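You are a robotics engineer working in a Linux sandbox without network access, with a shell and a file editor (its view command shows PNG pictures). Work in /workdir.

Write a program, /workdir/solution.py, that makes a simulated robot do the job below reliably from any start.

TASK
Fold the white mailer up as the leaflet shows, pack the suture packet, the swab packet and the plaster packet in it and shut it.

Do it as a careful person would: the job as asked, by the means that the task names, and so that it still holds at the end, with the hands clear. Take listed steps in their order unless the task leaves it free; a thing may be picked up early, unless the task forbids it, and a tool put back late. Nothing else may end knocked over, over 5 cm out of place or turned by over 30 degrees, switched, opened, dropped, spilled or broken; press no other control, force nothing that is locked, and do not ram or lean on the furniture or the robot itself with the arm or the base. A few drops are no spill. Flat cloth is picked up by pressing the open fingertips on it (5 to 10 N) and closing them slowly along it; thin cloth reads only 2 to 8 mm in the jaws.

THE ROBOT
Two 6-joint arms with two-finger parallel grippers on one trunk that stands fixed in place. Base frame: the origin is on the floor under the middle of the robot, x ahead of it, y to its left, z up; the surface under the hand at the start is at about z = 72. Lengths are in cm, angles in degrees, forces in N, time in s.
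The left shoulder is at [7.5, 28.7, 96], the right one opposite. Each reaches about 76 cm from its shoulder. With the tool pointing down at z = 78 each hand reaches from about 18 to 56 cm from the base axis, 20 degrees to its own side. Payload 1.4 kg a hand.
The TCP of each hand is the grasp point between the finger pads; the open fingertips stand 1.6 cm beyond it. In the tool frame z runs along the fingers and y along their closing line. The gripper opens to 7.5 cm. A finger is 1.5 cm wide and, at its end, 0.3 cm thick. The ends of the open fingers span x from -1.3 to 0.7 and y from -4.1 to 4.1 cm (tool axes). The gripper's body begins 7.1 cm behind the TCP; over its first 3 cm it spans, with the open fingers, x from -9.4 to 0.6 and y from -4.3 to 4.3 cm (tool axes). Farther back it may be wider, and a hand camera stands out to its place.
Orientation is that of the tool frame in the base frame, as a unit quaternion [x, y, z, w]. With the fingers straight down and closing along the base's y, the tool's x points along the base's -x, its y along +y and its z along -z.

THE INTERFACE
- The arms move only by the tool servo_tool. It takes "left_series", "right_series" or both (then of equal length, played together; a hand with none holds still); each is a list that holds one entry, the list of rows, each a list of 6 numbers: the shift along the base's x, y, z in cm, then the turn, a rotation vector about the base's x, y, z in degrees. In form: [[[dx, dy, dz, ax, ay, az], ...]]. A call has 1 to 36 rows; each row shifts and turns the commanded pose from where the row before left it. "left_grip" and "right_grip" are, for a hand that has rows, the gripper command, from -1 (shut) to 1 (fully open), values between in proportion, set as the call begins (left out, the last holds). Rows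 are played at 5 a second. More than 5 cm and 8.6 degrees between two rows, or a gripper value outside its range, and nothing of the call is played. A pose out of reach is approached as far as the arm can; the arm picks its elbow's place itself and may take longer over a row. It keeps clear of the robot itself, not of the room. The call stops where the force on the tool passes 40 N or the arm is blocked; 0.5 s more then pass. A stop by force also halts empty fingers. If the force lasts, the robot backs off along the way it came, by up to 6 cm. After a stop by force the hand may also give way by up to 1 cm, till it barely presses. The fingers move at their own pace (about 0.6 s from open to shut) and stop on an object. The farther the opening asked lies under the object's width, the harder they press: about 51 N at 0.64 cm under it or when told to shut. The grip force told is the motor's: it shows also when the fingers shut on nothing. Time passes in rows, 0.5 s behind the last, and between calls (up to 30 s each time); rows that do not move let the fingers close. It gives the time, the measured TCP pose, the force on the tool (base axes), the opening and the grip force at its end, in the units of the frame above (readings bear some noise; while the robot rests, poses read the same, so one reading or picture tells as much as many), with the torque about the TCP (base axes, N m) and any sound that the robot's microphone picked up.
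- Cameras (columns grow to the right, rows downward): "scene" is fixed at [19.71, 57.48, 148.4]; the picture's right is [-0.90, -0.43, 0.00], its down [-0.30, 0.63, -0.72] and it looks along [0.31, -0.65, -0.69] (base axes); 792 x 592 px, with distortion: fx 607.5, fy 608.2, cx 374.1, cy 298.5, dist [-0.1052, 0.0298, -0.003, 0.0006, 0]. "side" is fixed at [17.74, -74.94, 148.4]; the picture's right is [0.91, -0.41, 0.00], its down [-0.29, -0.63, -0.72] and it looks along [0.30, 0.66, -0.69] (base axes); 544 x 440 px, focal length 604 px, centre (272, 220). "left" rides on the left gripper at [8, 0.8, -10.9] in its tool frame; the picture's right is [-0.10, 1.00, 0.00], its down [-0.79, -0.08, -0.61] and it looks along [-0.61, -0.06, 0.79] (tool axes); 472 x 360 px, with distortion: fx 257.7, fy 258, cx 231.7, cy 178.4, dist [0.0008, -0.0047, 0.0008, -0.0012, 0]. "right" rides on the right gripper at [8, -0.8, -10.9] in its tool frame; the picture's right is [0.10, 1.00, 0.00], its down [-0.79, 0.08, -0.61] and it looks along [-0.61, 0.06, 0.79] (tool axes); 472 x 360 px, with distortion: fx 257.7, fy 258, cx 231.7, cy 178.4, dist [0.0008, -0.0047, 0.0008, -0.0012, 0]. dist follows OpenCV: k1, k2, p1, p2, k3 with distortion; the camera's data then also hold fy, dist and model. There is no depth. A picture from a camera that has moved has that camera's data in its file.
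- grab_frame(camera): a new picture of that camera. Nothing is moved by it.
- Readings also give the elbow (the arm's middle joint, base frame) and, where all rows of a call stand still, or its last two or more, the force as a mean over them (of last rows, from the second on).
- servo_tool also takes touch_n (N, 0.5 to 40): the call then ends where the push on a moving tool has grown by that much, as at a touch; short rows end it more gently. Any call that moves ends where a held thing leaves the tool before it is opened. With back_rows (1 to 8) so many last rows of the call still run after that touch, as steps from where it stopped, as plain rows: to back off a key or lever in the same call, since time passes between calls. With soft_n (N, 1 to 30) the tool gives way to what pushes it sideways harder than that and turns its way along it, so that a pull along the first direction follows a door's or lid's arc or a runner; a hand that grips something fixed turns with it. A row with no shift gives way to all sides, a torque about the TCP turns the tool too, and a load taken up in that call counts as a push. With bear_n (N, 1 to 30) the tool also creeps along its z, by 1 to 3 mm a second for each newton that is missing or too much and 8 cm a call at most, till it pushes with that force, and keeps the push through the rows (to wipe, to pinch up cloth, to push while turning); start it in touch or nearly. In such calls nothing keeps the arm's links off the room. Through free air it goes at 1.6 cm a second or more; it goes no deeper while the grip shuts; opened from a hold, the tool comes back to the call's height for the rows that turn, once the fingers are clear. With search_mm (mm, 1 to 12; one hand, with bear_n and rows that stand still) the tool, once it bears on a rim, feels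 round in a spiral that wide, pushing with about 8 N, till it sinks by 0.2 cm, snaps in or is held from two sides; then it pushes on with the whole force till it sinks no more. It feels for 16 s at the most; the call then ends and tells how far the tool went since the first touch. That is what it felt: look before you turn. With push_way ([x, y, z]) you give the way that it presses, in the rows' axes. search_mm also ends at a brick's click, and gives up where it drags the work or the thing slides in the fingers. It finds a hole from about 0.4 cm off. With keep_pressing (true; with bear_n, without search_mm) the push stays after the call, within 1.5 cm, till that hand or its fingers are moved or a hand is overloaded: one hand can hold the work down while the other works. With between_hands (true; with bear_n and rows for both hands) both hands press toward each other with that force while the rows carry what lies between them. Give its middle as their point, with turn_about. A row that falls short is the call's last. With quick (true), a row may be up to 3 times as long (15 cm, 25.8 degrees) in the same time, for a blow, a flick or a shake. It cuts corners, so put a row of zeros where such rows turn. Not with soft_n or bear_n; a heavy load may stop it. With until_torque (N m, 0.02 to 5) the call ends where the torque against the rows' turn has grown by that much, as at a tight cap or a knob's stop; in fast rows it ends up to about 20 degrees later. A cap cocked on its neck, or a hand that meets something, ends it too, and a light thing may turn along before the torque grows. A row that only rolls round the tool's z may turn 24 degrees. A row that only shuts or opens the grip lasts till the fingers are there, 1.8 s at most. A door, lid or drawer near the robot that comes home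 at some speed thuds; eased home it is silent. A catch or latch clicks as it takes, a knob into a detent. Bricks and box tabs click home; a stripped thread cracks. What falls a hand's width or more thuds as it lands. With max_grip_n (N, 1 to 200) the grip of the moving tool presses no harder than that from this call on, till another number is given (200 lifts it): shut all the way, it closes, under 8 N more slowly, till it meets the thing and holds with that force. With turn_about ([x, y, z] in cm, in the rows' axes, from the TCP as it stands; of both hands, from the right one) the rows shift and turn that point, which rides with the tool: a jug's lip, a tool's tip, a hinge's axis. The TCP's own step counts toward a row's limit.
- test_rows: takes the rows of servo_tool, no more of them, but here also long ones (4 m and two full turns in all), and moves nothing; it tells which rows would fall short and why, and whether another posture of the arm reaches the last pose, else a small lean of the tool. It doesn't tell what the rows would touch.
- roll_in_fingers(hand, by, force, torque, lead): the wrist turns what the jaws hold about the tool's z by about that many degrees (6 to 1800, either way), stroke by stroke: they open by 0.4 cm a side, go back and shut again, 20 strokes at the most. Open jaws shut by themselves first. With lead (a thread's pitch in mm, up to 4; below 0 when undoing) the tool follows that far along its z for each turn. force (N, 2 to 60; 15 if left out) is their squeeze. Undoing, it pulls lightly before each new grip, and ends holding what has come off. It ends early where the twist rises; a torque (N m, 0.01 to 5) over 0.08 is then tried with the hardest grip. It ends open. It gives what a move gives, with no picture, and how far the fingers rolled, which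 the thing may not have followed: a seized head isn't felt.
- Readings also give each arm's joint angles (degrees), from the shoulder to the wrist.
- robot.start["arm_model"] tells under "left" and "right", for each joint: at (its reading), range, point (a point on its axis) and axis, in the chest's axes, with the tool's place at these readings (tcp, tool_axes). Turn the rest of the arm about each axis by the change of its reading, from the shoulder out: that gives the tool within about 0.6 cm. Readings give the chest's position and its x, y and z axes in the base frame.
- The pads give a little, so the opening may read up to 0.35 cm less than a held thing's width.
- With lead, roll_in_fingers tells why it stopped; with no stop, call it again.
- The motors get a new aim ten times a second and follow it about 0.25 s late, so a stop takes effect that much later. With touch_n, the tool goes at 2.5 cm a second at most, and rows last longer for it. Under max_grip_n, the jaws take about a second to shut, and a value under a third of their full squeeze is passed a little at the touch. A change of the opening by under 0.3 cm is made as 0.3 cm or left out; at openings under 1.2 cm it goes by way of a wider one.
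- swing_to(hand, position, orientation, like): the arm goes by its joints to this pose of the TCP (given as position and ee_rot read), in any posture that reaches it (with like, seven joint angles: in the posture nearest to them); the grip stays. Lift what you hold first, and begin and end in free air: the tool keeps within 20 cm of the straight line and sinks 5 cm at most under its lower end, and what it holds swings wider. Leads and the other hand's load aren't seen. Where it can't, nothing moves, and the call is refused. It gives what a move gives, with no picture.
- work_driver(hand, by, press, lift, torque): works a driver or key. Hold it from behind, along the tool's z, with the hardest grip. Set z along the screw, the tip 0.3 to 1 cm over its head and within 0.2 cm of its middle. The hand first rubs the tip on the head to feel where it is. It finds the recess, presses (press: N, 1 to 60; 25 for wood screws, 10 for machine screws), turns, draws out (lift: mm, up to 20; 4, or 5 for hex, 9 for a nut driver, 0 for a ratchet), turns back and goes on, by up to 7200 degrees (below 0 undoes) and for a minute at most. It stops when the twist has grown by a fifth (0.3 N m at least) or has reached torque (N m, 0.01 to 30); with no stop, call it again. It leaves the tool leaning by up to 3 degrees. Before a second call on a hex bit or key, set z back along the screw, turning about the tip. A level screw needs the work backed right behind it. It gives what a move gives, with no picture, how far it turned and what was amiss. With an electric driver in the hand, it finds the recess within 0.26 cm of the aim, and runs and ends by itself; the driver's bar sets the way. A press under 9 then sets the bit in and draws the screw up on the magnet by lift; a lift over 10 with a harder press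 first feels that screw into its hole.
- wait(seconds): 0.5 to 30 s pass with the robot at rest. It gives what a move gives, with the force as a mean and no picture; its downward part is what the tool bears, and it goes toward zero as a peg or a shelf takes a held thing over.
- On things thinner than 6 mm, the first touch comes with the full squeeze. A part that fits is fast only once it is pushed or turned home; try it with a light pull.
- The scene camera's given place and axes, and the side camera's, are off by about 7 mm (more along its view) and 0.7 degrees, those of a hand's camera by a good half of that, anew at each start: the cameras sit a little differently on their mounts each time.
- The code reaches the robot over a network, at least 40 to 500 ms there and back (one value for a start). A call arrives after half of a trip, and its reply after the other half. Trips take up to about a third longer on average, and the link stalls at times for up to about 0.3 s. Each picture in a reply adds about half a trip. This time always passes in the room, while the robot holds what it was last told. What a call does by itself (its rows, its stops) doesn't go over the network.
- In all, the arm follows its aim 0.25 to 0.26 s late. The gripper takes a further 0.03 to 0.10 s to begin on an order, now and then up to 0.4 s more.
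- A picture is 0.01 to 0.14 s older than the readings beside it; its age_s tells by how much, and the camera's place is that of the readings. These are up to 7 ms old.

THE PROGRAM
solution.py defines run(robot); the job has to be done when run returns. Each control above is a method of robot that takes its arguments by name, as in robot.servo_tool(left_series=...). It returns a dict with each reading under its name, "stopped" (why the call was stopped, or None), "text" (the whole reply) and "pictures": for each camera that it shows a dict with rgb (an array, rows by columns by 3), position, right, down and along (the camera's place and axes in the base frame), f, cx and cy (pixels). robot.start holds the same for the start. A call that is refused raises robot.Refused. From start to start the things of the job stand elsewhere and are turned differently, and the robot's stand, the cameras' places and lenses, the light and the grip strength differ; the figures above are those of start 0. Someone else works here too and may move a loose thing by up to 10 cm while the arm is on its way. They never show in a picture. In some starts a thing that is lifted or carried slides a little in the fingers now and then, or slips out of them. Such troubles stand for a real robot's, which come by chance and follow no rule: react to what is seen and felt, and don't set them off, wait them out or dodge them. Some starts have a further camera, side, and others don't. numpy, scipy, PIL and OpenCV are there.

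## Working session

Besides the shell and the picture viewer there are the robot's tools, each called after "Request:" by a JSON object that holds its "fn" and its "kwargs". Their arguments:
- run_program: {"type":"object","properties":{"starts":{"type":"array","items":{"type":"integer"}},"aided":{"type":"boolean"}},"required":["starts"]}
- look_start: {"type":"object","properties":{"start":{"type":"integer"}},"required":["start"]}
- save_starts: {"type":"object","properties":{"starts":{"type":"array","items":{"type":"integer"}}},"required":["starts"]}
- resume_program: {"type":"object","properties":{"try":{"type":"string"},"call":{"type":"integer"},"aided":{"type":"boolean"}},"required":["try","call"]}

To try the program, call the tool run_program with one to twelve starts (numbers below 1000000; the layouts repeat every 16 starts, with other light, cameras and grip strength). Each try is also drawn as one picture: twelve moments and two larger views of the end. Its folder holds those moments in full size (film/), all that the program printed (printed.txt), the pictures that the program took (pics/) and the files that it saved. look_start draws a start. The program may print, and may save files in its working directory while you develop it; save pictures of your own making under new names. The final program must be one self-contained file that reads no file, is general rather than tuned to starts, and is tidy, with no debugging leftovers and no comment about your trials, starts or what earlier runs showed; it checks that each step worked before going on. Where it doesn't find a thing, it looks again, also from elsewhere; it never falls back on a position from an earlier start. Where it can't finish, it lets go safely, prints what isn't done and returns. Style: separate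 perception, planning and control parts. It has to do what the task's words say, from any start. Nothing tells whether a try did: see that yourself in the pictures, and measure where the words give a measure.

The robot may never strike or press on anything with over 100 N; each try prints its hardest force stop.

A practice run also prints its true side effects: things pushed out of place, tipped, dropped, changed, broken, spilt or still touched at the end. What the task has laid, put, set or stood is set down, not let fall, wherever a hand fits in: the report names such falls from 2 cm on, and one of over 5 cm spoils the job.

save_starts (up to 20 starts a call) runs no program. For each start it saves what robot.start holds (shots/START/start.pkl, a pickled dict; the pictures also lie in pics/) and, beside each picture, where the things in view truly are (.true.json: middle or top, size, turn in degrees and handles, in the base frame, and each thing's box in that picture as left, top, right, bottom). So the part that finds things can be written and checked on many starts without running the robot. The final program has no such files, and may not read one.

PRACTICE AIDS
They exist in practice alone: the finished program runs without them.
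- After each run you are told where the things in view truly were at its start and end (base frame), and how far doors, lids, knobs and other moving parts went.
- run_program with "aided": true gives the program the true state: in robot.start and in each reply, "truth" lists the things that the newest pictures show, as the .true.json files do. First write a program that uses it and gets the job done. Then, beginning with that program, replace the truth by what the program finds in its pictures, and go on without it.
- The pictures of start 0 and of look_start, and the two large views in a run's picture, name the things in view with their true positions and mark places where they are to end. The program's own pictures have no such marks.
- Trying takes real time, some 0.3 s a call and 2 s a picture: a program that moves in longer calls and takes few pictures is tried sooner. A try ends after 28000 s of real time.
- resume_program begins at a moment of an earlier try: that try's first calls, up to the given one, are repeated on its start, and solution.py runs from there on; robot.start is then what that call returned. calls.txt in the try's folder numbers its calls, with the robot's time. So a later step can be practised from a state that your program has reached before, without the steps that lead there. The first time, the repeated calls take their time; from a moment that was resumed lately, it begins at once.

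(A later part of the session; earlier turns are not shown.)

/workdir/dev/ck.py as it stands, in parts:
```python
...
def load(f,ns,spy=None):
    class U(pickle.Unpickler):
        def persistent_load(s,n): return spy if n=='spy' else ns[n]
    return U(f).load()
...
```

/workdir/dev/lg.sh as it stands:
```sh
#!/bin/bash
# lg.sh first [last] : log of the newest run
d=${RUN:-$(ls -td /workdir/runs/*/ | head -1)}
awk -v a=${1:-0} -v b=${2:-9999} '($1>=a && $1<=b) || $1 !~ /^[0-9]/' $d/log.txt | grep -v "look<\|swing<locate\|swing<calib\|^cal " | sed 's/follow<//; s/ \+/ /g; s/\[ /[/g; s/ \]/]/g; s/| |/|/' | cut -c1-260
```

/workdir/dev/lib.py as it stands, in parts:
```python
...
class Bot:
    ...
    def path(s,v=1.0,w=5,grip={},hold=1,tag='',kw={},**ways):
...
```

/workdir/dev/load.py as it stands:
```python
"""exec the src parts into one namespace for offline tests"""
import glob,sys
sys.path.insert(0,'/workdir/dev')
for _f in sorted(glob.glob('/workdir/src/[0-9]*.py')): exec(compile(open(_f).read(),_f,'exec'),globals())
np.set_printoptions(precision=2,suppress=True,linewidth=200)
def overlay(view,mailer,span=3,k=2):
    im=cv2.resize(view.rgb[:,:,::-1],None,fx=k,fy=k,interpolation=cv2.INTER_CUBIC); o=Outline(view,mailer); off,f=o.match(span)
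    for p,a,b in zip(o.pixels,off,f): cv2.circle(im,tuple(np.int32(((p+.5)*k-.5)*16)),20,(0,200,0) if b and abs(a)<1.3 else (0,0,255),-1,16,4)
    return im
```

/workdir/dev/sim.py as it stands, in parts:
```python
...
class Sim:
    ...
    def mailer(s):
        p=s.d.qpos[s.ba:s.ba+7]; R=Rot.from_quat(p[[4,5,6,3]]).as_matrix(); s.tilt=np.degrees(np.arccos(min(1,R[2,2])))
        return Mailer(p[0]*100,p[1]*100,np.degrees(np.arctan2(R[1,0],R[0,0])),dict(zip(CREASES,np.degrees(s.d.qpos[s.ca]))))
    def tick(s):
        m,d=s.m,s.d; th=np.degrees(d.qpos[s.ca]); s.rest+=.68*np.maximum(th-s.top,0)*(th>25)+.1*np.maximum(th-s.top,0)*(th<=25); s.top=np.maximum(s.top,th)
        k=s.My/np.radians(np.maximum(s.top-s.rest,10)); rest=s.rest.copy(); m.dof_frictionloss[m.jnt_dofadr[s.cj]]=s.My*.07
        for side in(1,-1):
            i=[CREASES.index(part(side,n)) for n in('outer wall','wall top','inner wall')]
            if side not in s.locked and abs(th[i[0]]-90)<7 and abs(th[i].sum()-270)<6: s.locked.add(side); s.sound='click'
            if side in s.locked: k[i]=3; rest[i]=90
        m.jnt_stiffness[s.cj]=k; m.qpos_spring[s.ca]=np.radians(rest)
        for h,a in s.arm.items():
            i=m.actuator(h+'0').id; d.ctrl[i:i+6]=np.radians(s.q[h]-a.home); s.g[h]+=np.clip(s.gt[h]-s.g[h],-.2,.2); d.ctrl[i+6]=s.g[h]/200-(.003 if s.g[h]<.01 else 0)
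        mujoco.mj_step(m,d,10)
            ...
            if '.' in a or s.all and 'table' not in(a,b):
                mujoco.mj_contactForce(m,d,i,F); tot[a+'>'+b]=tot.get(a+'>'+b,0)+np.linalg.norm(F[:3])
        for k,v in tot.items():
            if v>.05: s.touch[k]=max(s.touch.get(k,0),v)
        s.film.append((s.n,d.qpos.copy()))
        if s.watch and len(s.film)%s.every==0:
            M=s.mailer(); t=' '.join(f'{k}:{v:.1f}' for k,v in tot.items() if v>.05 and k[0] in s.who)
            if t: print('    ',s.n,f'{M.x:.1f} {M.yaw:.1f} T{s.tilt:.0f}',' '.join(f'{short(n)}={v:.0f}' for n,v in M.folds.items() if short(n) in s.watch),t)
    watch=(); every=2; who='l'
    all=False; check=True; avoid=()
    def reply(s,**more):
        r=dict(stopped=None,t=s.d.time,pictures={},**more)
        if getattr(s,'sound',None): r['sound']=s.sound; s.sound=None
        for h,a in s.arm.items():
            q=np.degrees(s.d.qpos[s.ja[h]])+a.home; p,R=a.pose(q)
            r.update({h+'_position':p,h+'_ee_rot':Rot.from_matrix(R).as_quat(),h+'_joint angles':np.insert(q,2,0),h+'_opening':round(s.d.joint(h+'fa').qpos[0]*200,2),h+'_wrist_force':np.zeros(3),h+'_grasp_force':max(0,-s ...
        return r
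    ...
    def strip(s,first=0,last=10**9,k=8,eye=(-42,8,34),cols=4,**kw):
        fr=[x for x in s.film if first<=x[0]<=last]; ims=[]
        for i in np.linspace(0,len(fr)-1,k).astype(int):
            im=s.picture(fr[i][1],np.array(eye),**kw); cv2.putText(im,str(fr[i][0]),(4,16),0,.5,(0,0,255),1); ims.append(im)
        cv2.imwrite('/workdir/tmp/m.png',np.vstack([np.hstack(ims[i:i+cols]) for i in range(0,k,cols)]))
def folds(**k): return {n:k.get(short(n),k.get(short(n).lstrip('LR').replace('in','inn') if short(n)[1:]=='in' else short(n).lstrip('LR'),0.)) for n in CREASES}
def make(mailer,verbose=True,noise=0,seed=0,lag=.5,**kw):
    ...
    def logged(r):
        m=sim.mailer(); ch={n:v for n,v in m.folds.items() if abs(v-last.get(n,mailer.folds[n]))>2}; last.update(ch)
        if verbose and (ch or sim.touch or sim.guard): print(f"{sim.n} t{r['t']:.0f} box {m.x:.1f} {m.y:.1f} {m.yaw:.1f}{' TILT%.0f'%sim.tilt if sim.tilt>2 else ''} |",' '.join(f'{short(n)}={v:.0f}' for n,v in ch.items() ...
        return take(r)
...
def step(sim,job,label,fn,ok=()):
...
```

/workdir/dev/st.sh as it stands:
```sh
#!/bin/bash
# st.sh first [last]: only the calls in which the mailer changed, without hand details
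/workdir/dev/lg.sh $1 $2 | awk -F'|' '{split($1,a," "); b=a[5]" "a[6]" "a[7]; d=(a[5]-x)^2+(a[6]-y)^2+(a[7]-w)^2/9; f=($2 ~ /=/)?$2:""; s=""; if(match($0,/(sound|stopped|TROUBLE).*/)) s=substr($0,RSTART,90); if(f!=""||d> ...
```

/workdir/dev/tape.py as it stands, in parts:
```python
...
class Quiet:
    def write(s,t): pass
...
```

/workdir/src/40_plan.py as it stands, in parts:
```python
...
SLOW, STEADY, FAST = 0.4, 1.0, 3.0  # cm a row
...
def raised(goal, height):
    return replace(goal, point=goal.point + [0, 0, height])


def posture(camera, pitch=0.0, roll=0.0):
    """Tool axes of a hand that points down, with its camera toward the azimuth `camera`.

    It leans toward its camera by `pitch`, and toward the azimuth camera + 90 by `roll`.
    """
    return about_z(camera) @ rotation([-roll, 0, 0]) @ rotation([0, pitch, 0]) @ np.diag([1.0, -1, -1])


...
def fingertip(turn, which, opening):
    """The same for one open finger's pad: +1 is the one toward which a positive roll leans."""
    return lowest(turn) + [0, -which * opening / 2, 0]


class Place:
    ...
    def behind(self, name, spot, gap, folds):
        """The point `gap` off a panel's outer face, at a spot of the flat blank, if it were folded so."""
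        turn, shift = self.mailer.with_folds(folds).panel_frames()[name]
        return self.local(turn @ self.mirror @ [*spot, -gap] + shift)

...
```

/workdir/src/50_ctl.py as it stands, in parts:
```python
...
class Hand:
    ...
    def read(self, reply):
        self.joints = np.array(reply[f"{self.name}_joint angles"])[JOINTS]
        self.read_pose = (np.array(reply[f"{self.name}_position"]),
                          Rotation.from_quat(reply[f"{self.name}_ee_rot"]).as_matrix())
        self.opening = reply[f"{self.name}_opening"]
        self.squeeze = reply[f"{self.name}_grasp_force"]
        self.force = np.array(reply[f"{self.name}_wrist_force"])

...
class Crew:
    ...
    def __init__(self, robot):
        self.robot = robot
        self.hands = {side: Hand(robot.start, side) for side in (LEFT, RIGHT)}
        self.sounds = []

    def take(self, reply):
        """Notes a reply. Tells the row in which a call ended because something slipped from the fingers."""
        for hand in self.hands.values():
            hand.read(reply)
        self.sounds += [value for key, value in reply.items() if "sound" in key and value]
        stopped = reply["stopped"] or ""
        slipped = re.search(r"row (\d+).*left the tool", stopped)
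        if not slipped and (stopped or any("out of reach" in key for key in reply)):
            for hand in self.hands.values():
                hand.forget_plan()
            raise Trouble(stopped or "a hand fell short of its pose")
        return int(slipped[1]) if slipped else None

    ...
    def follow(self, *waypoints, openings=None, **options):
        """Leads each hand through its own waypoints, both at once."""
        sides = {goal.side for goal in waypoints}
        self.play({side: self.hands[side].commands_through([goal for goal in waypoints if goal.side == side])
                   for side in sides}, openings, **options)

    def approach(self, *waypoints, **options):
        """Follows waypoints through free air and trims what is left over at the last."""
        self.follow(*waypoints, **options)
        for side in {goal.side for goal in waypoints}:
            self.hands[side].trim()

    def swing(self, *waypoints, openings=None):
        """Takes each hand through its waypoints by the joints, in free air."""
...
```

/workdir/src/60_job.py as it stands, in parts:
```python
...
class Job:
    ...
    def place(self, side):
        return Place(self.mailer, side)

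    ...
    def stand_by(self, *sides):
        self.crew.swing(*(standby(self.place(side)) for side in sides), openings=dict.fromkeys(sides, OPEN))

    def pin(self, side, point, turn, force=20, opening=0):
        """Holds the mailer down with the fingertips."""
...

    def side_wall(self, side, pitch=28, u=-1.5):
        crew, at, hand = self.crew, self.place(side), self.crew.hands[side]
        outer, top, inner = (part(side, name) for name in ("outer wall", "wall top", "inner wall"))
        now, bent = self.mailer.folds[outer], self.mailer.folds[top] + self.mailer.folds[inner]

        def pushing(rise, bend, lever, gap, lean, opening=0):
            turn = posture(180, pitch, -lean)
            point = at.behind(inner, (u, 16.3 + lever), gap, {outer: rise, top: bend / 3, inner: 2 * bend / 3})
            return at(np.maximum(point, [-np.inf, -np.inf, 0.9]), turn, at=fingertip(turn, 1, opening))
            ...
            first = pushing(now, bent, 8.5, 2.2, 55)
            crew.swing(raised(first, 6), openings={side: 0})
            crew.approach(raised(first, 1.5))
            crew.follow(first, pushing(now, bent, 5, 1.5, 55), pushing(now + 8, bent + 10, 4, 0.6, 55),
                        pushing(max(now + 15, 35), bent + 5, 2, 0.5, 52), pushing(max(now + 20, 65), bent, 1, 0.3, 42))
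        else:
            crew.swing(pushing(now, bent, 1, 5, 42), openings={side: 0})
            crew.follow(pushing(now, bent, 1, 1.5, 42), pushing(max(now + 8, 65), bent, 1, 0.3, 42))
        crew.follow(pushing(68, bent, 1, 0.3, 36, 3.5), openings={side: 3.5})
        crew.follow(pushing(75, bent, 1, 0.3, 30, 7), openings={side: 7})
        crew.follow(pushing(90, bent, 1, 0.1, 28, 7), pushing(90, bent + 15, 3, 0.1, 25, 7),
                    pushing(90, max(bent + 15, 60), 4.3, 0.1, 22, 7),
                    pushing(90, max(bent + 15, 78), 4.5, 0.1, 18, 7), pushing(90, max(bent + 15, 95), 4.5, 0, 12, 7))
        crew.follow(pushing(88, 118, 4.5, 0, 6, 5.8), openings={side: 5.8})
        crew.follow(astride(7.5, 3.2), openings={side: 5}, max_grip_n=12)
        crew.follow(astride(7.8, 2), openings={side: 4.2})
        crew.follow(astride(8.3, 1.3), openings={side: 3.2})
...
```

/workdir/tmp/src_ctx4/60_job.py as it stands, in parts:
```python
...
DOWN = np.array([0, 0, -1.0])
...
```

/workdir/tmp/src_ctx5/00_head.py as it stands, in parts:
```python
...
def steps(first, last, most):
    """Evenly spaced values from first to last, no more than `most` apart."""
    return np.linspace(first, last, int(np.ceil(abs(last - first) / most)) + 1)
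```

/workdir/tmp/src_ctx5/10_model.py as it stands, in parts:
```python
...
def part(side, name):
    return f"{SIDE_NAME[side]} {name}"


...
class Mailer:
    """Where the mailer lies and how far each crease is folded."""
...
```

```bash
cd /workdir && RUN=runs/043_start3 dev/lg.sh 199 300 | cut -c1-220
```

```text
200 t550 unpin box 41.5 -0.1 -1 | front=74 back=61 Lfe=76 Lbe=74 Lin=14 Rfe=80 Rbe=81 Rin=13 | l [-0.4 17.5 12.7] F[1 0 2] op7.5
201 t552 swing<stand_by box 41.5 -0.1 -1 | l [-3. 21. 18.2] F[-1 0 1] op7.5
202 t554 swing<stand_by box 41.5 -0.1 -1 | l [-3.1 21.1 18.1] F[0 -1 2] op7.5 | r [-3.1 20.9 18.2] F[1 0 1] op7.5
205 MARK 
206 t562 swing<hold_upright box 41.5 -0.1 -1 | l [-2.3 13.9 10.6] F[0 0 -1] op7.5
207 t563 swing<hold_upright box 41.5 -0.1 -1 | l [-2.1 13.9 10.6] F[0 0 -2] op7.5
208 t566 approach box 41.5 -0.1 -1 | l [0.9 9.8 7.9] F[3 -1 -2] op7.5
209 t568 hold_upright box 41.5 -0.1 -1 | l [1.2 9.9 6.2] F[2 -1 -7] op7.5
210 t569 hold_upright box 41.5 -0.1 -1 | front=78 | l [1.4 9.8 6.] F[-1 -3 -12] op6.0
211 t571 hold_upright box 41.5 -0.2 -1 | back=79 Lbe=78 | l [0.5 9.7 5.8] F[0 -3 -13] op4.2
212 t572 hold_upright box 41.5 -0.2 -1 | back=89 Lfe=78 Lbe=80 | l [0.2 9.5 5.6] F[3 -3 -13] op2.7
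215 t575 hold_upright box 41.7 -0.2 -1 | l [0.1 9.5 5.2] F[-2 -2 -8] op2.2
218 t578 hold_upright box 41.7 -0.2 -1 | front=84 back=86 | l [0.7 9.6 5.2] F[-2 -3 -8] op2.2
221 t581 hold_upright box 41.7 -0.2 -1 | front=87 Lbe=78 | l [0.9 9.6 5.] F[-1 -2 -13] op1.9
223 MARK held
224 t587 swing<side_wall box 41.7 -0.2 -1 | r [-1.3 25.1 6.6] F[0 0 -2] op0.0
225 t589 approach box 41.7 -0.2 -1 | r [-1.4 25. 2.4] F[2 1 -2] op0.0
226 t594 side_wall box 41.8 -0.3 -1 | Rfe=86 Rbe=86 Rout=62 Rtop=5 Rin=26 | r [-1.3 13. 7.5] F[0 -1 2] op0.0
227 t596 side_wall box 41.8 -0.3 -1 | Rout=66 | r [-1.1 12.6 7.8] F[1 -2 2] op3.5
228 t597 side_wall box 41.8 -0.3 -1 | Rout=73 | r [-1.2 11.7 8.1] F[1 -2 2] op7.0
229 t601 side_wall box 41.8 -0.3 -1 | Rfe=90 Rbe=90 Rout=90 Rtop=38 Rin=52 | r [-1.1 4.5 7.2] F[3 -4 -2] op7.0
230 t602 side_wall box 41.8 -0.3 -1 | Rtop=53 Rin=55 | r [-1.1 4.5 5.7] F[3 -3 -2] op5.8
231 t604 side_wall box 41.8 -0.3 -1 | Rtop=74 | r [-0.8 7.1 3.7] F[3 -3 -2] op5.0
232 t606 side_wall box 41.8 -0.3 -1 | Rtop=89 | r [-0.9 7.6 2.5] F[1 1 -3] op4.1
233 t607 side_wall box 41.8 -0.3 -1 | Rtop=99 Rin=59 | r [-0.9 8.1 1.8] F[0 0 -5] op3.0
234 t608 side_wall box 41.8 -0.3 -1 | Rtop=84 Rin=80 | r [-1. 8.4 1.7] F[-1 0 -3] op2.3 g18
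235 t610 side_wall box 41.8 -0.2 -1 | Rtop=71 Rin=109 | r [-1.1 9.1 1.7] F[-4 3 2] op0.9 g39
236 t611 grip<side_wall box 41.8 -0.3 -1 | r [-1.1 9. 1.7] F[-2 1 2] op0.9 g38
237 t614 side_wall box 41.7 -0.3 -1 | Rtop=82 Rin=99 | r [-1.4 9.5 0.5] F[-1 0 -22] op0.9 g9 heard:click, click
238 t616 side_wall box 41.6 -0.4 -1 | r [-1.3 9. 0.9] F[-2 1 5] op0.9 g10
239 t617 side_wall box 41.6 -0.4 -1 | r [-1.3 8.4 2.7] F[1 -1 2] op3.5
240 t618 side_wall box 41.6 -0.4 -1 | r [-1.3 8.2 2.8] F[2 -2 1] op5.5
241 t620 side_wall box 41.6 -0.4 -1 | r [-1.3 8.2 2.8] F[0 -1 1] op7.5
242 t624 side_wall box 41.6 -0.4 -1 | r [-1.1 13.9 14.1] F[-2 3 0] op7.5
243 t627 swing<stand_by box 41.6 -0.4 -1 | r [-3. 20.9 18.] F[2 0 3] op7.5
246 t634 let_go_of_ears box 41.8 -0.6 -2 | Lbe=74 | l [-2.5 14.4 10.6] F[-3 0 2] op1.6
247 t639 swing<let_go_of_ears box 41.8 -0.6 -2 | l [-4.5 19.2 15.9] F[0 0 3] op1.6
248 t643 swing<stand_by box 41.8 -0.6 -2 | l [-3.7 21.4 17.8] F[0 -1 2] op7.5
249 t644 swing<stand_by box 41.8 -0.6 -2 | l [-3.6 21.4 17.9] F[1 0 2] op7.5 | r [-2.6 20.8 18.2] F[0 0 1] op7.5
252 MARK 
253 t648 swing<pin box 41.8 -0.6 -2 | back=90 | r [-0.8 2.9 12.8] F[2 -2 0] op0.0
254 t651 approach box 41.8 -0.6 -2 | r [-1.3 3.6 1.6] F[-1 0 -2] op0.0
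255 t654 pin box 41.8 -0.6 -2 | r [-1.2 3.5 0.5] F[2 -3 -24] op0.0
256 MARK 
257 t659 swing<side_wall box 41.8 -0.6 -2 | l [-1.2 25.2 6.8] F[-1 0 -2] op0.0
258 t661 approach box 41.8 -0.6 -2 | l [-1.2 25.1 2.5] F[2 1 -1] op0.0
259 t666 side_wall box 41.9 -0.6 -2 | back=88 Lout=18 Ltop=13 Lin=90 | l [-1.4 13.3 7.2] F[1 -2 3] op0.0
260 t667 side_wall box 41.9 -0.6 -2 | Lout=7 Ltop=8 Lin=84 | l [-1.2 12.7 7.7] F[0 -1 2] op3.5
261 t669 side_wall box 41.9 -0.6 -2 | Ltop=4 Lin=58 | l [-1.4 11.7 7.9] F[0 -2 3] op7.0
262 t672 side_wall box 41.9 -0.6 -2 | Lout=13 Lin=117 | l [-1.5 5.1 6.6] F[3 -4 -2] op7.0
263 t674 side_wall box 41.9 -0.6 -2 | Lout=10 Lin=128 | l [-1.5 5.6 5.] F[3 -4 -1] op5.9
264 t675 side_wall box 41.9 -0.6 -2 | Lin=145 | l [-1.2 8. 3.4] F[3 -4 -2] op5.0
265 t677 side_wall box 41.9 -0.6 -2 | Lbe=77 Lout=4 Lin=155 | l [-1.2 8. 2.3] F[1 1 -3] op4.1
266 t679 side_wall box 41.9 -0.6 -2 | Lfe=82 | l [-1.2 8.2 1.8] F[1 0 -4] op3.2
267 t680 side_wall box 41.9 -0.6 -2 | Lbe=74 Ltop=2 Lin=87 | l [-1.7 8.7 1.3] F[0 2 0] op1.9
268 t682 side_wall box 41.9 -0.6 -2 | Lfe=90 | l [-1.7 8.9 1.2] F[-2 3 0] op0.2 g52
269 t683 grip<side_wall box 41.9 -0.6 -2 | l [-1.6 9. 1.2] F[-1 2 0] op0.3 g14
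270 t685 side_wall box 41.9 -0.6 -2 | l [-1.9 9.2 0.9] F[-1 1 -24] op0.3 g14
271 t687 side_wall box 41.9 -0.5 -2 | l [-1.6 8.8 1.2] F[-2 1 0] op0.3 g13
272 t689 side_wall box 41.9 -0.5 -2 | Lfe=77 | l [-1.7 8.5 2.5] F[0 -1 2] op3.5
273 t690 side_wall box 41.9 -0.5 -2 | l [-1.7 8.4 2.6] F[1 -1 2] op5.5
274 t692 side_wall box 41.9 -0.5 -2 | l [-1.7 8.4 2.6] F[0 -2 1] op7.5
275 t696 side_wall box 41.9 -0.5 -2 | l [-1.5 14. 14.] F[-2 2 0] op7.5
276 t699 swing<stand_by box 41.9 -0.5 -2 | l [-3.2 21. 17.8] F[5 1 1] op7.5
277 t703 unpin box 41.9 -0.5 -2 | r [-1.1 3.4 12.6] F[1 0 1] op0.0
278 t705 swing<stand_by box 41.9 -0.5 -2 | r [-2.9 21.2 17.9] F[-3 1 0] op7.5
279 t706 swing<stand_by box 41.9 -0.5 -2 | l [-3.1 21. 17.9] F[4 1 1] op7.5 | r [-3.1 21.2 17.8] F[-3 1 0] op7.5
282 MARK 
```

```bash
cd /workdir && ls runs/043_start3 | head -30; grep -il "kit box" -r runs/043_start3 runs/035_start3 | head; cat tmp/t4.py | head -30; sed -n 1,130p dev/geo.py | cut -c1-260 | head -70
```

```text
calls.txt
ck_205.pkl
ck_223.pkl
ck_252.pkl
ck_256.pkl
ck_282.pkl
film
film.png
log.txt
pics
printed.txt
solution.py
views.pkl
import sys; sys.path.insert(0,'/workdir/dev')
from views import *
from sim import short
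V,H=collect('030_start3'); V=V[14:]; print([(i,s) for i,s,_,_ in V])
ims=[overlay(v,M,k=1.5) for i,s,v,M in V[-6:-2]]
cv2.imwrite('tmp/m.png',np.vstack([np.hstack(ims[:2]),np.hstack(ims[2:])]))
from kin import *
import cv2
from scipy.spatial import ConvexHull
def boxv(x,y,z): return np.array([[a,b,c] for a in x for b in y for c in z],float)
def cyl(a,b,r,n=12):
    a=np.array(a,float);b=np.array(b,float);d=unit(b-a);u=unit(np.cross(d,[.3,.5,.8]));v=np.cross(d,u)
    ring=np.array([r*(u*np.cos(t)+v*np.sin(t)) for t in np.arange(n)*2*np.pi/n]); return np.vstack([a+ring,b+ring])
def finger(sg,op):
    lev=[(1.6,-.85,.25,.24),(0,-2.2,.3,.6),(-2.7,-4.5,.45,1.5),(-5.2,-9.2,.6,2.35),(-7.1,-9.4,.6,2.35)]
    out=[]
    for a,b in zip(lev[:-1],lev[1:]):
        out.append(np.vstack([boxv(l[1:3],[sg*op/2,sg*(op/2+l[3])],[l[0]]) for l in (a,b)]))
    return out
def hand_parts(side,op):
    cy=.8 if side=='left' else -.8
    P={}
    for sg,n in((1,'fa'),(-1,'fb')):
        for i,v in enumerate(finger(sg,op)): P[f'{n}{i}']=v
    P['plate']=boxv([-9.4,.6],[-4.3,4.3],[-7.1,-8.6])
    P['motor']=cyl([-4.4,0,-8.6],[-4.4,0,-19.2],2.9)
    P['crank']=boxv([-9.2,-7],[-1.8,1.8],[-8.6,-12.3])
    P['bar']=boxv([-2,8.5],[cy-.6,cy+.6],[-11.5,-12.7])
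    a=np.array([-.61,0,.79]);d=np.array([-.79,0,-.61])
    P['cam']=np.array([[8,cy,-10.9]+a*i+d*j+np.array([0,k,0]) for i in(0,-2.4) for j in(-1.3,1.3) for k in(-1.3,1.3)])
    return P
def arm_parts(kin,side,q,op):
    p,R,P,A=kin.chain(q); out={k:v@R.T+p for k,v in hand_parts(side,op).items()}
    y=A[3]; zt=np.cross(A[4],y); zt*=np.sign(zt@R[:,2]); x=np.cross(y,zt); x*=np.sign(x@(P[4]-P[3]))
    j5=P[3]+7.4*zt
    out['j5']=cyl(j5+x*3.2,j5+x*9.2,2.9)
    out['l4']=np.array([P[3]+x*i+y*j+zt*k for i,k in((0,-2),(7.5,1),(7.5,5),(0,2.5)) for j in(-3,3)])
    out['j4']=cyl(P[3]-3.3*y,P[3]+3.3*y,3.0)
    f=unit(P[3]-P[2]); n=np.cross(f,y); n*=np.sign(n[2]+1e-6) 
    ff=unit(24.5*f-6*n); nn=unit(6*f+24.5*n)
    out['fore']=cyl(P[2]+6*nn,P[3],3.0); out['elbow']=np.vstack([cyl(P[2]-4.5*y,P[2]+4.5*y,3.5),cyl(P[2]+6*nn+2*ff-4.5*y,P[2]+6*nn+2*ff+4.5*y,3)])
    out['upper']=cyl(P[1],P[2],3.0)
    return out
BEAM=boxv([-7,16],[-43,43],[79.5,87])
def draw(pic,parts,im=None,wire=False,M=None,c=None):
    "parts: list of (verts,colour)"
    im=pic['rgb'][:,:,::-1].copy() if im is None else im
    c0=np.array(pic['position']) if c is None else c
    if wire:
        for v,col in parts:
            if ((v-c0)@np.array(pic['along'])).min()<1: continue
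            cv2.polylines(im,[cv2.convexHull(np.int32(project(pic,v,M,c)*16))],True,col,1,16,4)
        return im
    H,W=im.shape[:2]; Z=np.zeros((H,W),np.float32); pic=dict(pic,dist=np.zeros(5))
    for v,col in parts:
        d=(v-c0)@np.array(pic['along'])
        if d.min()<1: continue
        px=project(pic,v); h=ConvexHull(v,qhull_options='QJ')
        for t,eq in zip(h.simplices,h.equations):
            if eq[:3]@c0+eq[3]<0: continue
            a=px[t]; x0,y0=np.maximum(np.floor(a.min(0)).astype(int),0); x1,y1=np.minimum(np.ceil(a.max(0)).astype(int)+1,[W,H])
            A=np.c_[a,np.ones(3)]
            if x1<=x0 or y1<=y0 or abs(np.linalg.det(A))<.5: continue
            m=np.zeros((y1-y0,x1-x0),np.uint8); cv2.fillConvexPoly(m,np.int32((a-[x0,y0])*16),1,8,4)
            k=np.linalg.solve(A,1/d[t]); z=np.clip(k[0]*np.arange(x0,x1)[None]+k[1]*np.arange(y0,y1)[:,None]+k[2],(1/d[t]).min(),(1/d[t]).max())
            m=(m>0)&(z>Z[y0:y1,x0:x1]); Z[y0:y1,x0:x1][m]=z[m]
            im[y0:y1,x0:x1][m]=np.array(col)*(.62+.38*eq[:3]@unit([-.35,.45,.82]))
    return im
def vcam(pos,at,f=700,W=520,H=400):
    a=unit(np.array(at,float)-pos); r=unit(np.cross(a,[0,0,1])); return dict(position=np.array(pos,float),along=a,right=r,down=np.cross(a,r),f=f,cx=W/2,cy=H/2,rgb=np.full((H,W,3),90,np.uint8))
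from scipy.optimize import nnls
def dist(a,b):
    c=a.mean(0); W=1e3
    A=np.zeros((5,len(a)+len(b))); A[:3,:len(a)]=(a-c).T; A[:3,len(a):]=-(b-c).T; A[3,:len(a)]=W; A[4,len(a):]=W
    x,_=nnls(A,np.array([0,0,0,W,W]),maxiter=500); return np.linalg.norm(A[:3]@x)
def nearest(PA,PB,cut=8):
```

```bash
cd /workdir && python3 -c "
import json
t=json.load(open([f for f in __import__('glob').glob('shots/3/pics/*scene.true.json')][0]))
t=t if isinstance(t,list) else t.get('things',t)
for x in t: print(json.dumps(x)[:420])
"
```

```text
{"name": "white mailer", "centre": [35.3, 5.6, 72.1], "size": [18.6, 10.8, 0.3], "yaw": -92.0, "tilt": 0, "foot_top_z": [72.0, 72.3], "box": [375, 296, 442, 381]}
{"name": "suture packet", "centre": [37.5, 37.2, 72.8], "size": [9.5, 4.8, 1.6], "yaw": 17.0, "tilt": 0, "foot_top_z": [72.0, 73.6], "box": [345, 466, 402, 504]}
{"name": "white mailer inside", "top": [35.7, 5.6, 72.3], "size": [14.2, 8.1], "yaw": -92.0}
{"name": "swab packet", "centre": [58.9, 28.5, 72.8], "size": [7.0, 5.4, 1.6], "yaw": -123.0, "tilt": 0, "foot_top_z": [72.0, 73.6], "box": [243, 397, 292, 445]}
{"name": "plaster packet", "centre": [42.7, -40.2, 72.8], "size": [8.5, 4.2, 1.6], "yaw": -45.0, "tilt": 0, "foot_top_z": [72.0, 73.6], "box": [388, 167, 421, 195]}
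{"name": "suture hank", "centre": [33.8, 58.1, 75.7], "size": [0.5, 0.5, 6.2], "yaw": -90.0, "tilt": 2, "foot_top_z": [72.6, 78.8]}
{"name": "suture hank", "centre": [33.8, 55.1, 75.7], "size": [0.5, 0.5, 6.2], "yaw": -90.0, "tilt": 2, "foot_top_z": [72.6, 78.8]}
{"name": "suture hank", "centre": [33.8, 61.1, 75.7], "size": [0.5, 0.5, 6.2], "yaw": -90.0, "tilt": 2, "foot_top_z": [72.6, 78.8]}
{"name": "suture hank", "centre": [33.8, 52.1, 75.7], "size": [0.5, 0.5, 6.2], "yaw": -90.0, "tilt": 2, "foot_top_z": [72.6, 78.8]}
{"name": "suture hank", "centre": [33.8, 49.1, 75.7], "size": [0.5, 0.5, 6.2], "yaw": -90.0, "tilt": 2, "foot_top_z": [72.6, 78.8]}
{"name": "suture hank", "centre": [33.8, 46.1, 75.7], "size": [0.5, 0.5, 6.2], "yaw": -90.0, "tilt": 2, "foot_top_z": [72.6, 78.8]}
{"name": "hank block", "centre": [33.8, 53.5, 73.4], "size": [19.0, 4.5, 2.8], "yaw": -90.0, "tilt": 0, "foot_top_z": [72.0, 74.8], "box": [372, 617, 380, 623]}
{"name": "white mailer right front ear", "centre": [26.6, -5.5, 72.1], "handles": [[26.9, -7.3, 72.1]], "moves": "turns", "axis": [-1.0, 0.03, 0.0], "pivot": [26.4, -3.1, 72.1], "now": -0.0, "shut_open": [90.0, 0.0], "box": [443, 287, 470, 309]}
{"name": "domed lid", "centre": [48.3, 55.0, 75.5], "size": [11.0, 11.0, 7.0], "yaw": -90.0, "tilt": 0, "foot_top_z": [72.0, 79.0], "box": [252, 545, 323, 620]}
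{"name": "white mailer right outer wall", "centre": [34.9, -6.9, 72.1], "moves": "turns", "axis": [-1.0, 0.03, 0.0], "pivot": [35.0, -3.7, 72.1], "now": -0.0, "shut_open": [90.0, 0.0], "box": [392, 274, 446, 304]}
{"name": "white mailer right wall top", "centre": [34.8, -10.4, 72.1], "moves": "turns", "axis": [-1.0, 0.03, 0.0], "pivot": [34.8, -10.0, 72.1], "now": 0.0, "shut_open": [90.0, 0.0], "box": [398, 272, 445, 280]}
```

```bash
cd /workdir && cp -r src tmp/src_ctx6 && python3 - <<'E'
import re
s=open('dev/sim.py').read()
s=s.replace("s.top=np.maximum(s.top,th)\n        k=s.My/np.radians(np.maximum(s.top-s.rest,10))","s.top=np.maximum(s.top,th); s.rest=np.minimum(s.rest,84)\n        k=s.My*np.interp(s.top,(12,28),(s.unbroken,1))/np.radians(np.maximum(s.top-s.rest,10))")
s=s.replace("    watch=(); every=2","    unbroken=3; watch=(); every=2").replace("r['sound']","r['heard']").replace("r.get('sound'","r.get('heard'")
open('dev/sim.py','w').write(s)
s=open('dev/st.sh').read().replace('(sound|','(heard|'); open('dev/st.sh','w').write(s)
s=open('src/50_ctl.py').read()
s=s.replace('''self.sounds += [value for key, value in reply.items() if "sound" in key and value]''','''self.clicks += str(reply.get("heard")).count("click")''').replace("self.sounds = []","self.clicks = 0")
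open('src/50_ctl.py','w').write(s)
s=open('src/60_job.py').read()
a=s.index("    def side_wall("); b=s.index("        crew.follow(pushing(68, bent")
s=s[:a]+'''    def lift_side_wall(self, side, pitch=28, u=-1.5):
        """Takes the inner wall by its faces and lifts it, which raises the outer wall."""
        crew, at = self.crew, self.place(side)
        outer, top, inner = (part(side, name) for name in ("outer wall", "wall top", "inner wall"))
        now, bent = self.mailer.folds[outer], self.mailer.folds[top] + self.mailer.folds[inner]

        def at_wall(rise, bend, lever, gap=0.0, opening=0.0, pace=STEADY):
            turn = posture(180, pitch, max(rise + bend, 35) - 90)
            point = at.behind(inner, (u, 16.3 + lever), gap, {outer: rise, top: 0, inner: bend})
            return at(np.maximum(point, [-np.inf, -np.inf, 0.9]), turn, pace, at=fingertip(turn, -1, opening))

        bend = max(bent, 35 - now)
        first = at_wall(now, bent, 8.5, 1.5, 3.2)
        crew.swing(raised(first, 6), openings={side: 3.2})
        crew.approach(raised(first, 1.5))
        crew.follow(first, at_wall(now, bent, 5.2, 1.2, 3.2), at_wall(now, bend, 4.5, 0, 3.2), at_wall(now, bend, 2.5, 0, 3.2))
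        crew.follow(at_wall(now + 12, bend, 2.5, opening=0.3), openings={side: 0}, max_grip_n=12, rest=3)
        held = crew.hands[side].opening > 0.1
        crew.follow(*(at_wall(rise, np.interp(rise, (15, 70), (bend, max(bent, 20))), 2.5, opening=0.3)
                      for rise in steps(min(now + 20, 70), 70, 10)))
        crew.follow(at_wall(40, max(bent, 15), 3.5, 0.5, 4), openings={side: 4}, max_grip_n=200)
        crew.follow(at_wall(40, max(bent, 15), 9, 1.5, 4, 2))
        return held

    def side_wall(self, side, pitch=28, u=-1.5):
        crew, at, hand = self.crew, self.place(side), self.crew.hands[side]
        outer, top, inner = (part(side, name) for name in ("outer wall", "wall top", "inner wall"))
        now, bent = self.mailer.folds[outer], self.mailer.folds[top] + self.mailer.folds[inner]

        def pushing(rise, bend, lever, gap, lean, opening=0):
            turn = posture(180, pitch, -lean)
            point = at.behind(inner, (u, 16.3 + lever), gap, {outer: rise, top: bend / 3, inner: 2 * bend / 3})
            return at(np.maximum(point, [-np.inf, -np.inf, 0.9]), turn, at=fingertip(turn, 1, opening))

        def astride(v, z, force=0):
            return at((u, v, z), posture(180, pitch), 0.7, force * DOWN)

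        crew.swing(pushing(now, bent, 9, 3.5, 45), openings={side: 0})
        crew.follow(replace(pushing(now, bent, 1, 2, 45), pace=2), pushing(max(now + 8, 65), bent, 1, 0.3, 42))
'''+s[b:]
open('src/60_job.py','w').write(s)
E
cat > tmp/s2.py <<'E'
import sys; sys.path.insert(0,'/workdir/dev')
from sim import *
FP=(-1,3.6,.3),posture(90,30,8),15
for inn,seed in((14,0),(9,1),(50,2)):
    sim,job=make(Mailer(41,0,0,folds(front=88,back=88,fe=78,be=78,Lin=inn,Rin=14)),verbose=False,noise=.15,seed=seed)
    step(sim,job,'pin',lambda:(job.stand_by(1,-1),job.pin(-1,*FP)))
    step(sim,job,'lift',lambda:print(job.lift_side_wall(1),job.stand_by(1)))
    step(sim,job,'wall',lambda:print(job.side_wall(1)))
E
time python3 tmp/s2.py
```

```text
pin [1-4] t11 box 41.0 0.0 -0 | r>floor:12@4
True None
lift [5-12] t32 box 41.0 0.0 0 Lfe=81(78..85) Lbe=81(78..84) Lout=30(0..66) Lin=15(14..36) | r>floor:12@8 l>Lin:195@8
True
wall [13-31] t67 box 41.0 0.1 0 Lfe=90(81..102) Lbe=90(81..100) Lout=90(29..91) Ltop=90(-0..91) Lin=90(14..140) | r>floor:13@26 l>Lin:43@22 l>Lout:42@22 G:cam-beam=1.4@25 click
pin [1-4] t11 box 41.0 0.0 0 | r>floor:12@4
True None
lift [5-12] t32 box 41.0 0.0 0 Lfe=81(78..85) Lbe=81(78..85) Lout=32(0..69) Lin=10(9..34) | r>floor:13@8 l>Lin:7@8
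True
wall [13-31] t67 box 41.0 0.1 0 Lfe=90(81..101) Lbe=90(81..100) Lout=90(31..91) Ltop=90(-0..91) Lin=90(9..140) | r>floor:13@26 l>Lin:41@22 l>Lout:38@22 l>Ltop:1@20 G:cam-beam=1.6@25 click
pin [1-4] t11 box 41.0 0.0 0 | r>floor:12@4
True None
lift [5-12] t33 box 41.0 0.0 0 Lfe=81(78..85) Lbe=81(78..85) Lout=31(0..67) Lin=52(49..60) | r>floor:12@8 l>Lin:7@8 G:j5-l4=0.5@9
True
wall [13-31] t67 box 41.0 0.0 -0 Lfe=90(81..90) Lbe=90(81..90) Lout=90(30..90) Ltop=90(-0..91) Lin=90(51..139) | r>floor:13@23 l>Lin:21@23 l>Lout:21@23 G:cam-beam=1.6@25 click
real	0m29.562s
user	0m29.127s
sys	0m0.257s
```

```bash
cd /workdir && cat > tmp/s2.py <<'E'
import sys; sys.path.insert(0,'/workdir/dev')
from sim import *
FP=(-1,3.6,.3),posture(90,30,8),15
for inn,seed in((14,0),):
    sim,job=make(Mailer(41,0,0,folds(front=88,back=88,fe=78,be=78,Lin=inn,Rin=14)),verbose=True,noise=.15,seed=seed)
    job.stand_by(1,-1);job.pin(-1,*FP); sim.watch=('Lin','Lout'); sim.every=1
    job.lift_side_wall(1)
    sim.strip(7,10,eye=(-45,16,6),at=(0,16,5),f=900)
E
time python3 tmp/s2.py | cut -c1-150 | head -50
```

```text
3 t9 box 41.0 0.0 0.0 | front=86 |  
4 t11 box 41.0 0.0 -0.0 | back=86 | r.fa0>floor:11.6 r.fb0>floor:6.3 
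5 t16 box 41.0 0.0 0.0 |  | r.fa0>floor:12.0 r.fb0>floor:6.6 
6 t17 box 41.0 0.0 0.0 |  | r.fa0>floor:12.0 r.fb0>floor:6.6 
     7 41.0 0.0 T0 Lout=0 Lin=14 l.fa0>Lin:0.9
     7 41.0 0.0 T0 Lout=1 Lin=27 l.fa0>Lin:2.2 l.fa1>Lin:1.5
     7 41.0 -0.0 T0 Lout=2 Lin=29 l.fa0>Lin:0.9 l.fa1>Lin:0.5
     7 41.0 -0.0 T0 Lout=2 Lin=28 l.fa1>Lin:1.1
     7 41.0 -0.0 T0 Lout=2 Lin=28 l.fa1>Lin:1.0
7 t20 box 41.0 0.0 -0.0 | Lin=28 | r.fa0>floor:12.1 r.fb0>floor:6.7 l.fa0>Lin:2.2 l.fa1>Lin:1.5 
     8 41.0 -0.0 T0 Lout=3 Lin=32 l.fa0>Lin:0.4 l.fa1>Lin:1.0
     8 41.0 -0.0 T0 Lout=7 Lin=32 l.fa0>Lin:6.9 l.fa1>Lin:6.9 l.fb0>Lin:6.0 l.fb1>Lin:6.6
     8 41.0 -0.0 T0 Lout=8 Lin=33 l.fa0>Lin:6.4 l.fa1>Lin:7.6 l.fb0>Lin:6.6 l.fb1>Lin:6.6
     8 41.0 -0.0 T0 Lout=10 Lin=34 l.fa0>Lin:5.9 l.fa1>Lin:7.4 l.fb0>Lin:6.5 l.fb1>Lin:5.9
     8 41.0 0.0 T0 Lout=10 Lin=35 l.fa0>Lin:8.2 l.fa1>Lin:4.6 l.fb0>Lin:8.5 l.fb1>Lin:4.2
     8 41.0 0.1 T0 Lout=10 Lin=35 l.fa0>Lin:8.1 l.fa1>Lin:4.6 l.fb0>Lin:8.2 l.fb1>Lin:4.1
     8 41.0 0.1 T0 Lout=10 Lin=35 l.fa0>Lin:5.7 l.fa1>Lin:6.9 l.fb0>Lin:5.9 l.fb1>Lin:5.9
     8 41.0 0.2 T0 Lout=9 Lin=35 l.fa0>Lin:5.7 l.fa1>Lin:6.9 l.fb0>Lin:5.8 l.fb1>Lin:5.9
8 t22 box 41.0 0.0 0.2 | Lout=9 Ltop=3 Lin=35 | l.fa0>Lin:8.2 l.fa1>Lin:7.6 r.fa0>floor:12.1 r.fb0>floor:6.7 l.fb0>Lin:8.5 l.fb1>Lin:6.6 
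     9 41.0 0.2 T0 Lout=11 Lin=35 l.fa0>Lin:7.9 l.fa1>Lin:4.3 l.fb0>Lin:7.7 l.fb1>Lin:4.1
     9 41.0 0.3 T0 Lout=15 Lin=35 l.fa0>Lin:8.0 l.fa1>Lin:4.5 l.fb0>Lin:8.0 l.fb1>Lin:4.4
     9 40.9 0.5 T0 Lout=19 Lin=35 l.fa0>Lin:8.2 l.fa1>Lin:4.6 l.fb0>Lin:8.0 l.fb1>Lin:4.6
     9 40.9 0.5 T0 Lout=25 Lin=33 l.fa0>Lin:7.6 l.fa1>Lin:4.7 l.fb0>Lin:5.9 l.fb1>Lin:5.6
     9 40.9 0.5 T0 Lout=30 Lin=31 l.fa0>Lin:7.9 l.fa1>Lin:4.8 l.fb0>Lin:6.1 l.fb1>Lin:6.0
     9 40.9 0.5 T0 Lout=35 Lin=30 l.fa0>Lin:7.6 l.fa1>Lin:4.2 l.fb0>Lin:7.3 l.fb1>Lin:4.2
     9 40.9 0.5 T0 Lout=40 Lin=29 l.fa0>Lin:6.1 l.fa1>Lin:7.2 l.fb0>Lin:6.0 l.fb1>Lin:6.4
     9 40.9 0.5 T0 Lout=44 Lin=29 l.fa0>Lin:5.9 l.fa1>Lin:6.8 l.fb0>Lin:5.3 l.fb1>Lin:6.6
     9 40.9 0.5 T0 Lout=49 Lin=28 l.fa0>Lin:8.2 l.fa1>Lin:5.0 l.fb0>Lin:5.9 l.fb1>Lin:7.2
     9 40.9 0.5 T0 Lout=55 Lin=25 l.fa0>Lin:5.8 l.fa1>Lin:6.6 l.fb0>Lin:5.4 l.fb1>Lin:6.2
     9 40.9 0.5 T0 Lout=58 Lin=26 l.fa0>Lin:8.1 l.fa1>Lin:4.6 l.fb0>Lin:5.2 l.fb1>Lin:6.5
     9 40.9 0.5 T0 Lout=62 Lin=26 l.fa0>Lin:8.1 l.fa1>Lin:4.6 l.fb0>Lin:5.1 l.fb1>Lin:6.6
     9 40.9 0.5 T0 Lout=64 Lin=25 l.fa0>Lin:7.9 l.fa1>Lin:4.4 l.fb0>Lin:5.0 l.fb1>Lin:6.5
     9 40.9 0.5 T0 Lout=65 Lin=25 l.fa0>Lin:6.0 l.fa1>Lin:6.5 l.fb0>Lin:4.9 l.fb1>Lin:6.7
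9 t25 box 40.9 0.1 0.5 | front=83 back=83 Lfe=84 Lbe=84 Lout=65 Lin=25 | l.fa0>Lin:8.2 l.fa1>Lin:7.2 l.fb0>Lin:8.0 l.fb1>Lin:7.2 r.fa0>floor:12.1 r.fb
     10 40.9 0.5 T0 Lout=59 Lin=26 l.fa1>Lin:0.6
     10 40.9 0.5 T0 Lout=53 Lin=24 l.fa1>Lin:0.5
     10 40.9 0.5 T0 Lout=51 Lin=23 l.fa1>Lin:0.4
     10 40.9 0.5 T0 Lout=48 Lin=22 l.fa1>Lin:0.4
     10 40.9 0.5 T0 Lout=46 Lin=22 l.fa1>Lin:0.3
     10 40.9 0.5 T0 Lout=44 Lin=21 l.fa1>Lin:0.3
     10 40.9 0.5 T0 Lout=42 Lin=20 l.fa1>Lin:0.2
     10 40.9 0.5 T0 Lout=39 Lin=19 l.fa1>Lin:0.2
     10 40.9 0.5 T0 Lout=37 Lin=18 l.fa1>Lin:0.3
     10 40.9 0.5 T0 Lout=36 Lin=18 l.fa1>Lin:0.2
     10 40.9 0.5 T0 Lout=36 Lin=18 l.fa1>Lin:0.1
10 t28 box 40.9 0.1 0.5 | Lfe=82 Lbe=82 Lout=36 Ltop=0 Lin=18 | l.fa1>Lin:0.6 r.fa0>floor:12.0 r.fb0>floor:6.7 
     11 40.9 0.5 T0 Lout=34 Lin=17 l.fa0>Lin:0.6
11 t29 box 40.9 0.1 0.5 | Lout=29 Lin=15 | l.fa0>Lin:0.6 r.fa0>floor:11.9 r.fb0>floor:6.6 
real	0m5.146s
user	0m5.186s
sys	0m0.176s
```

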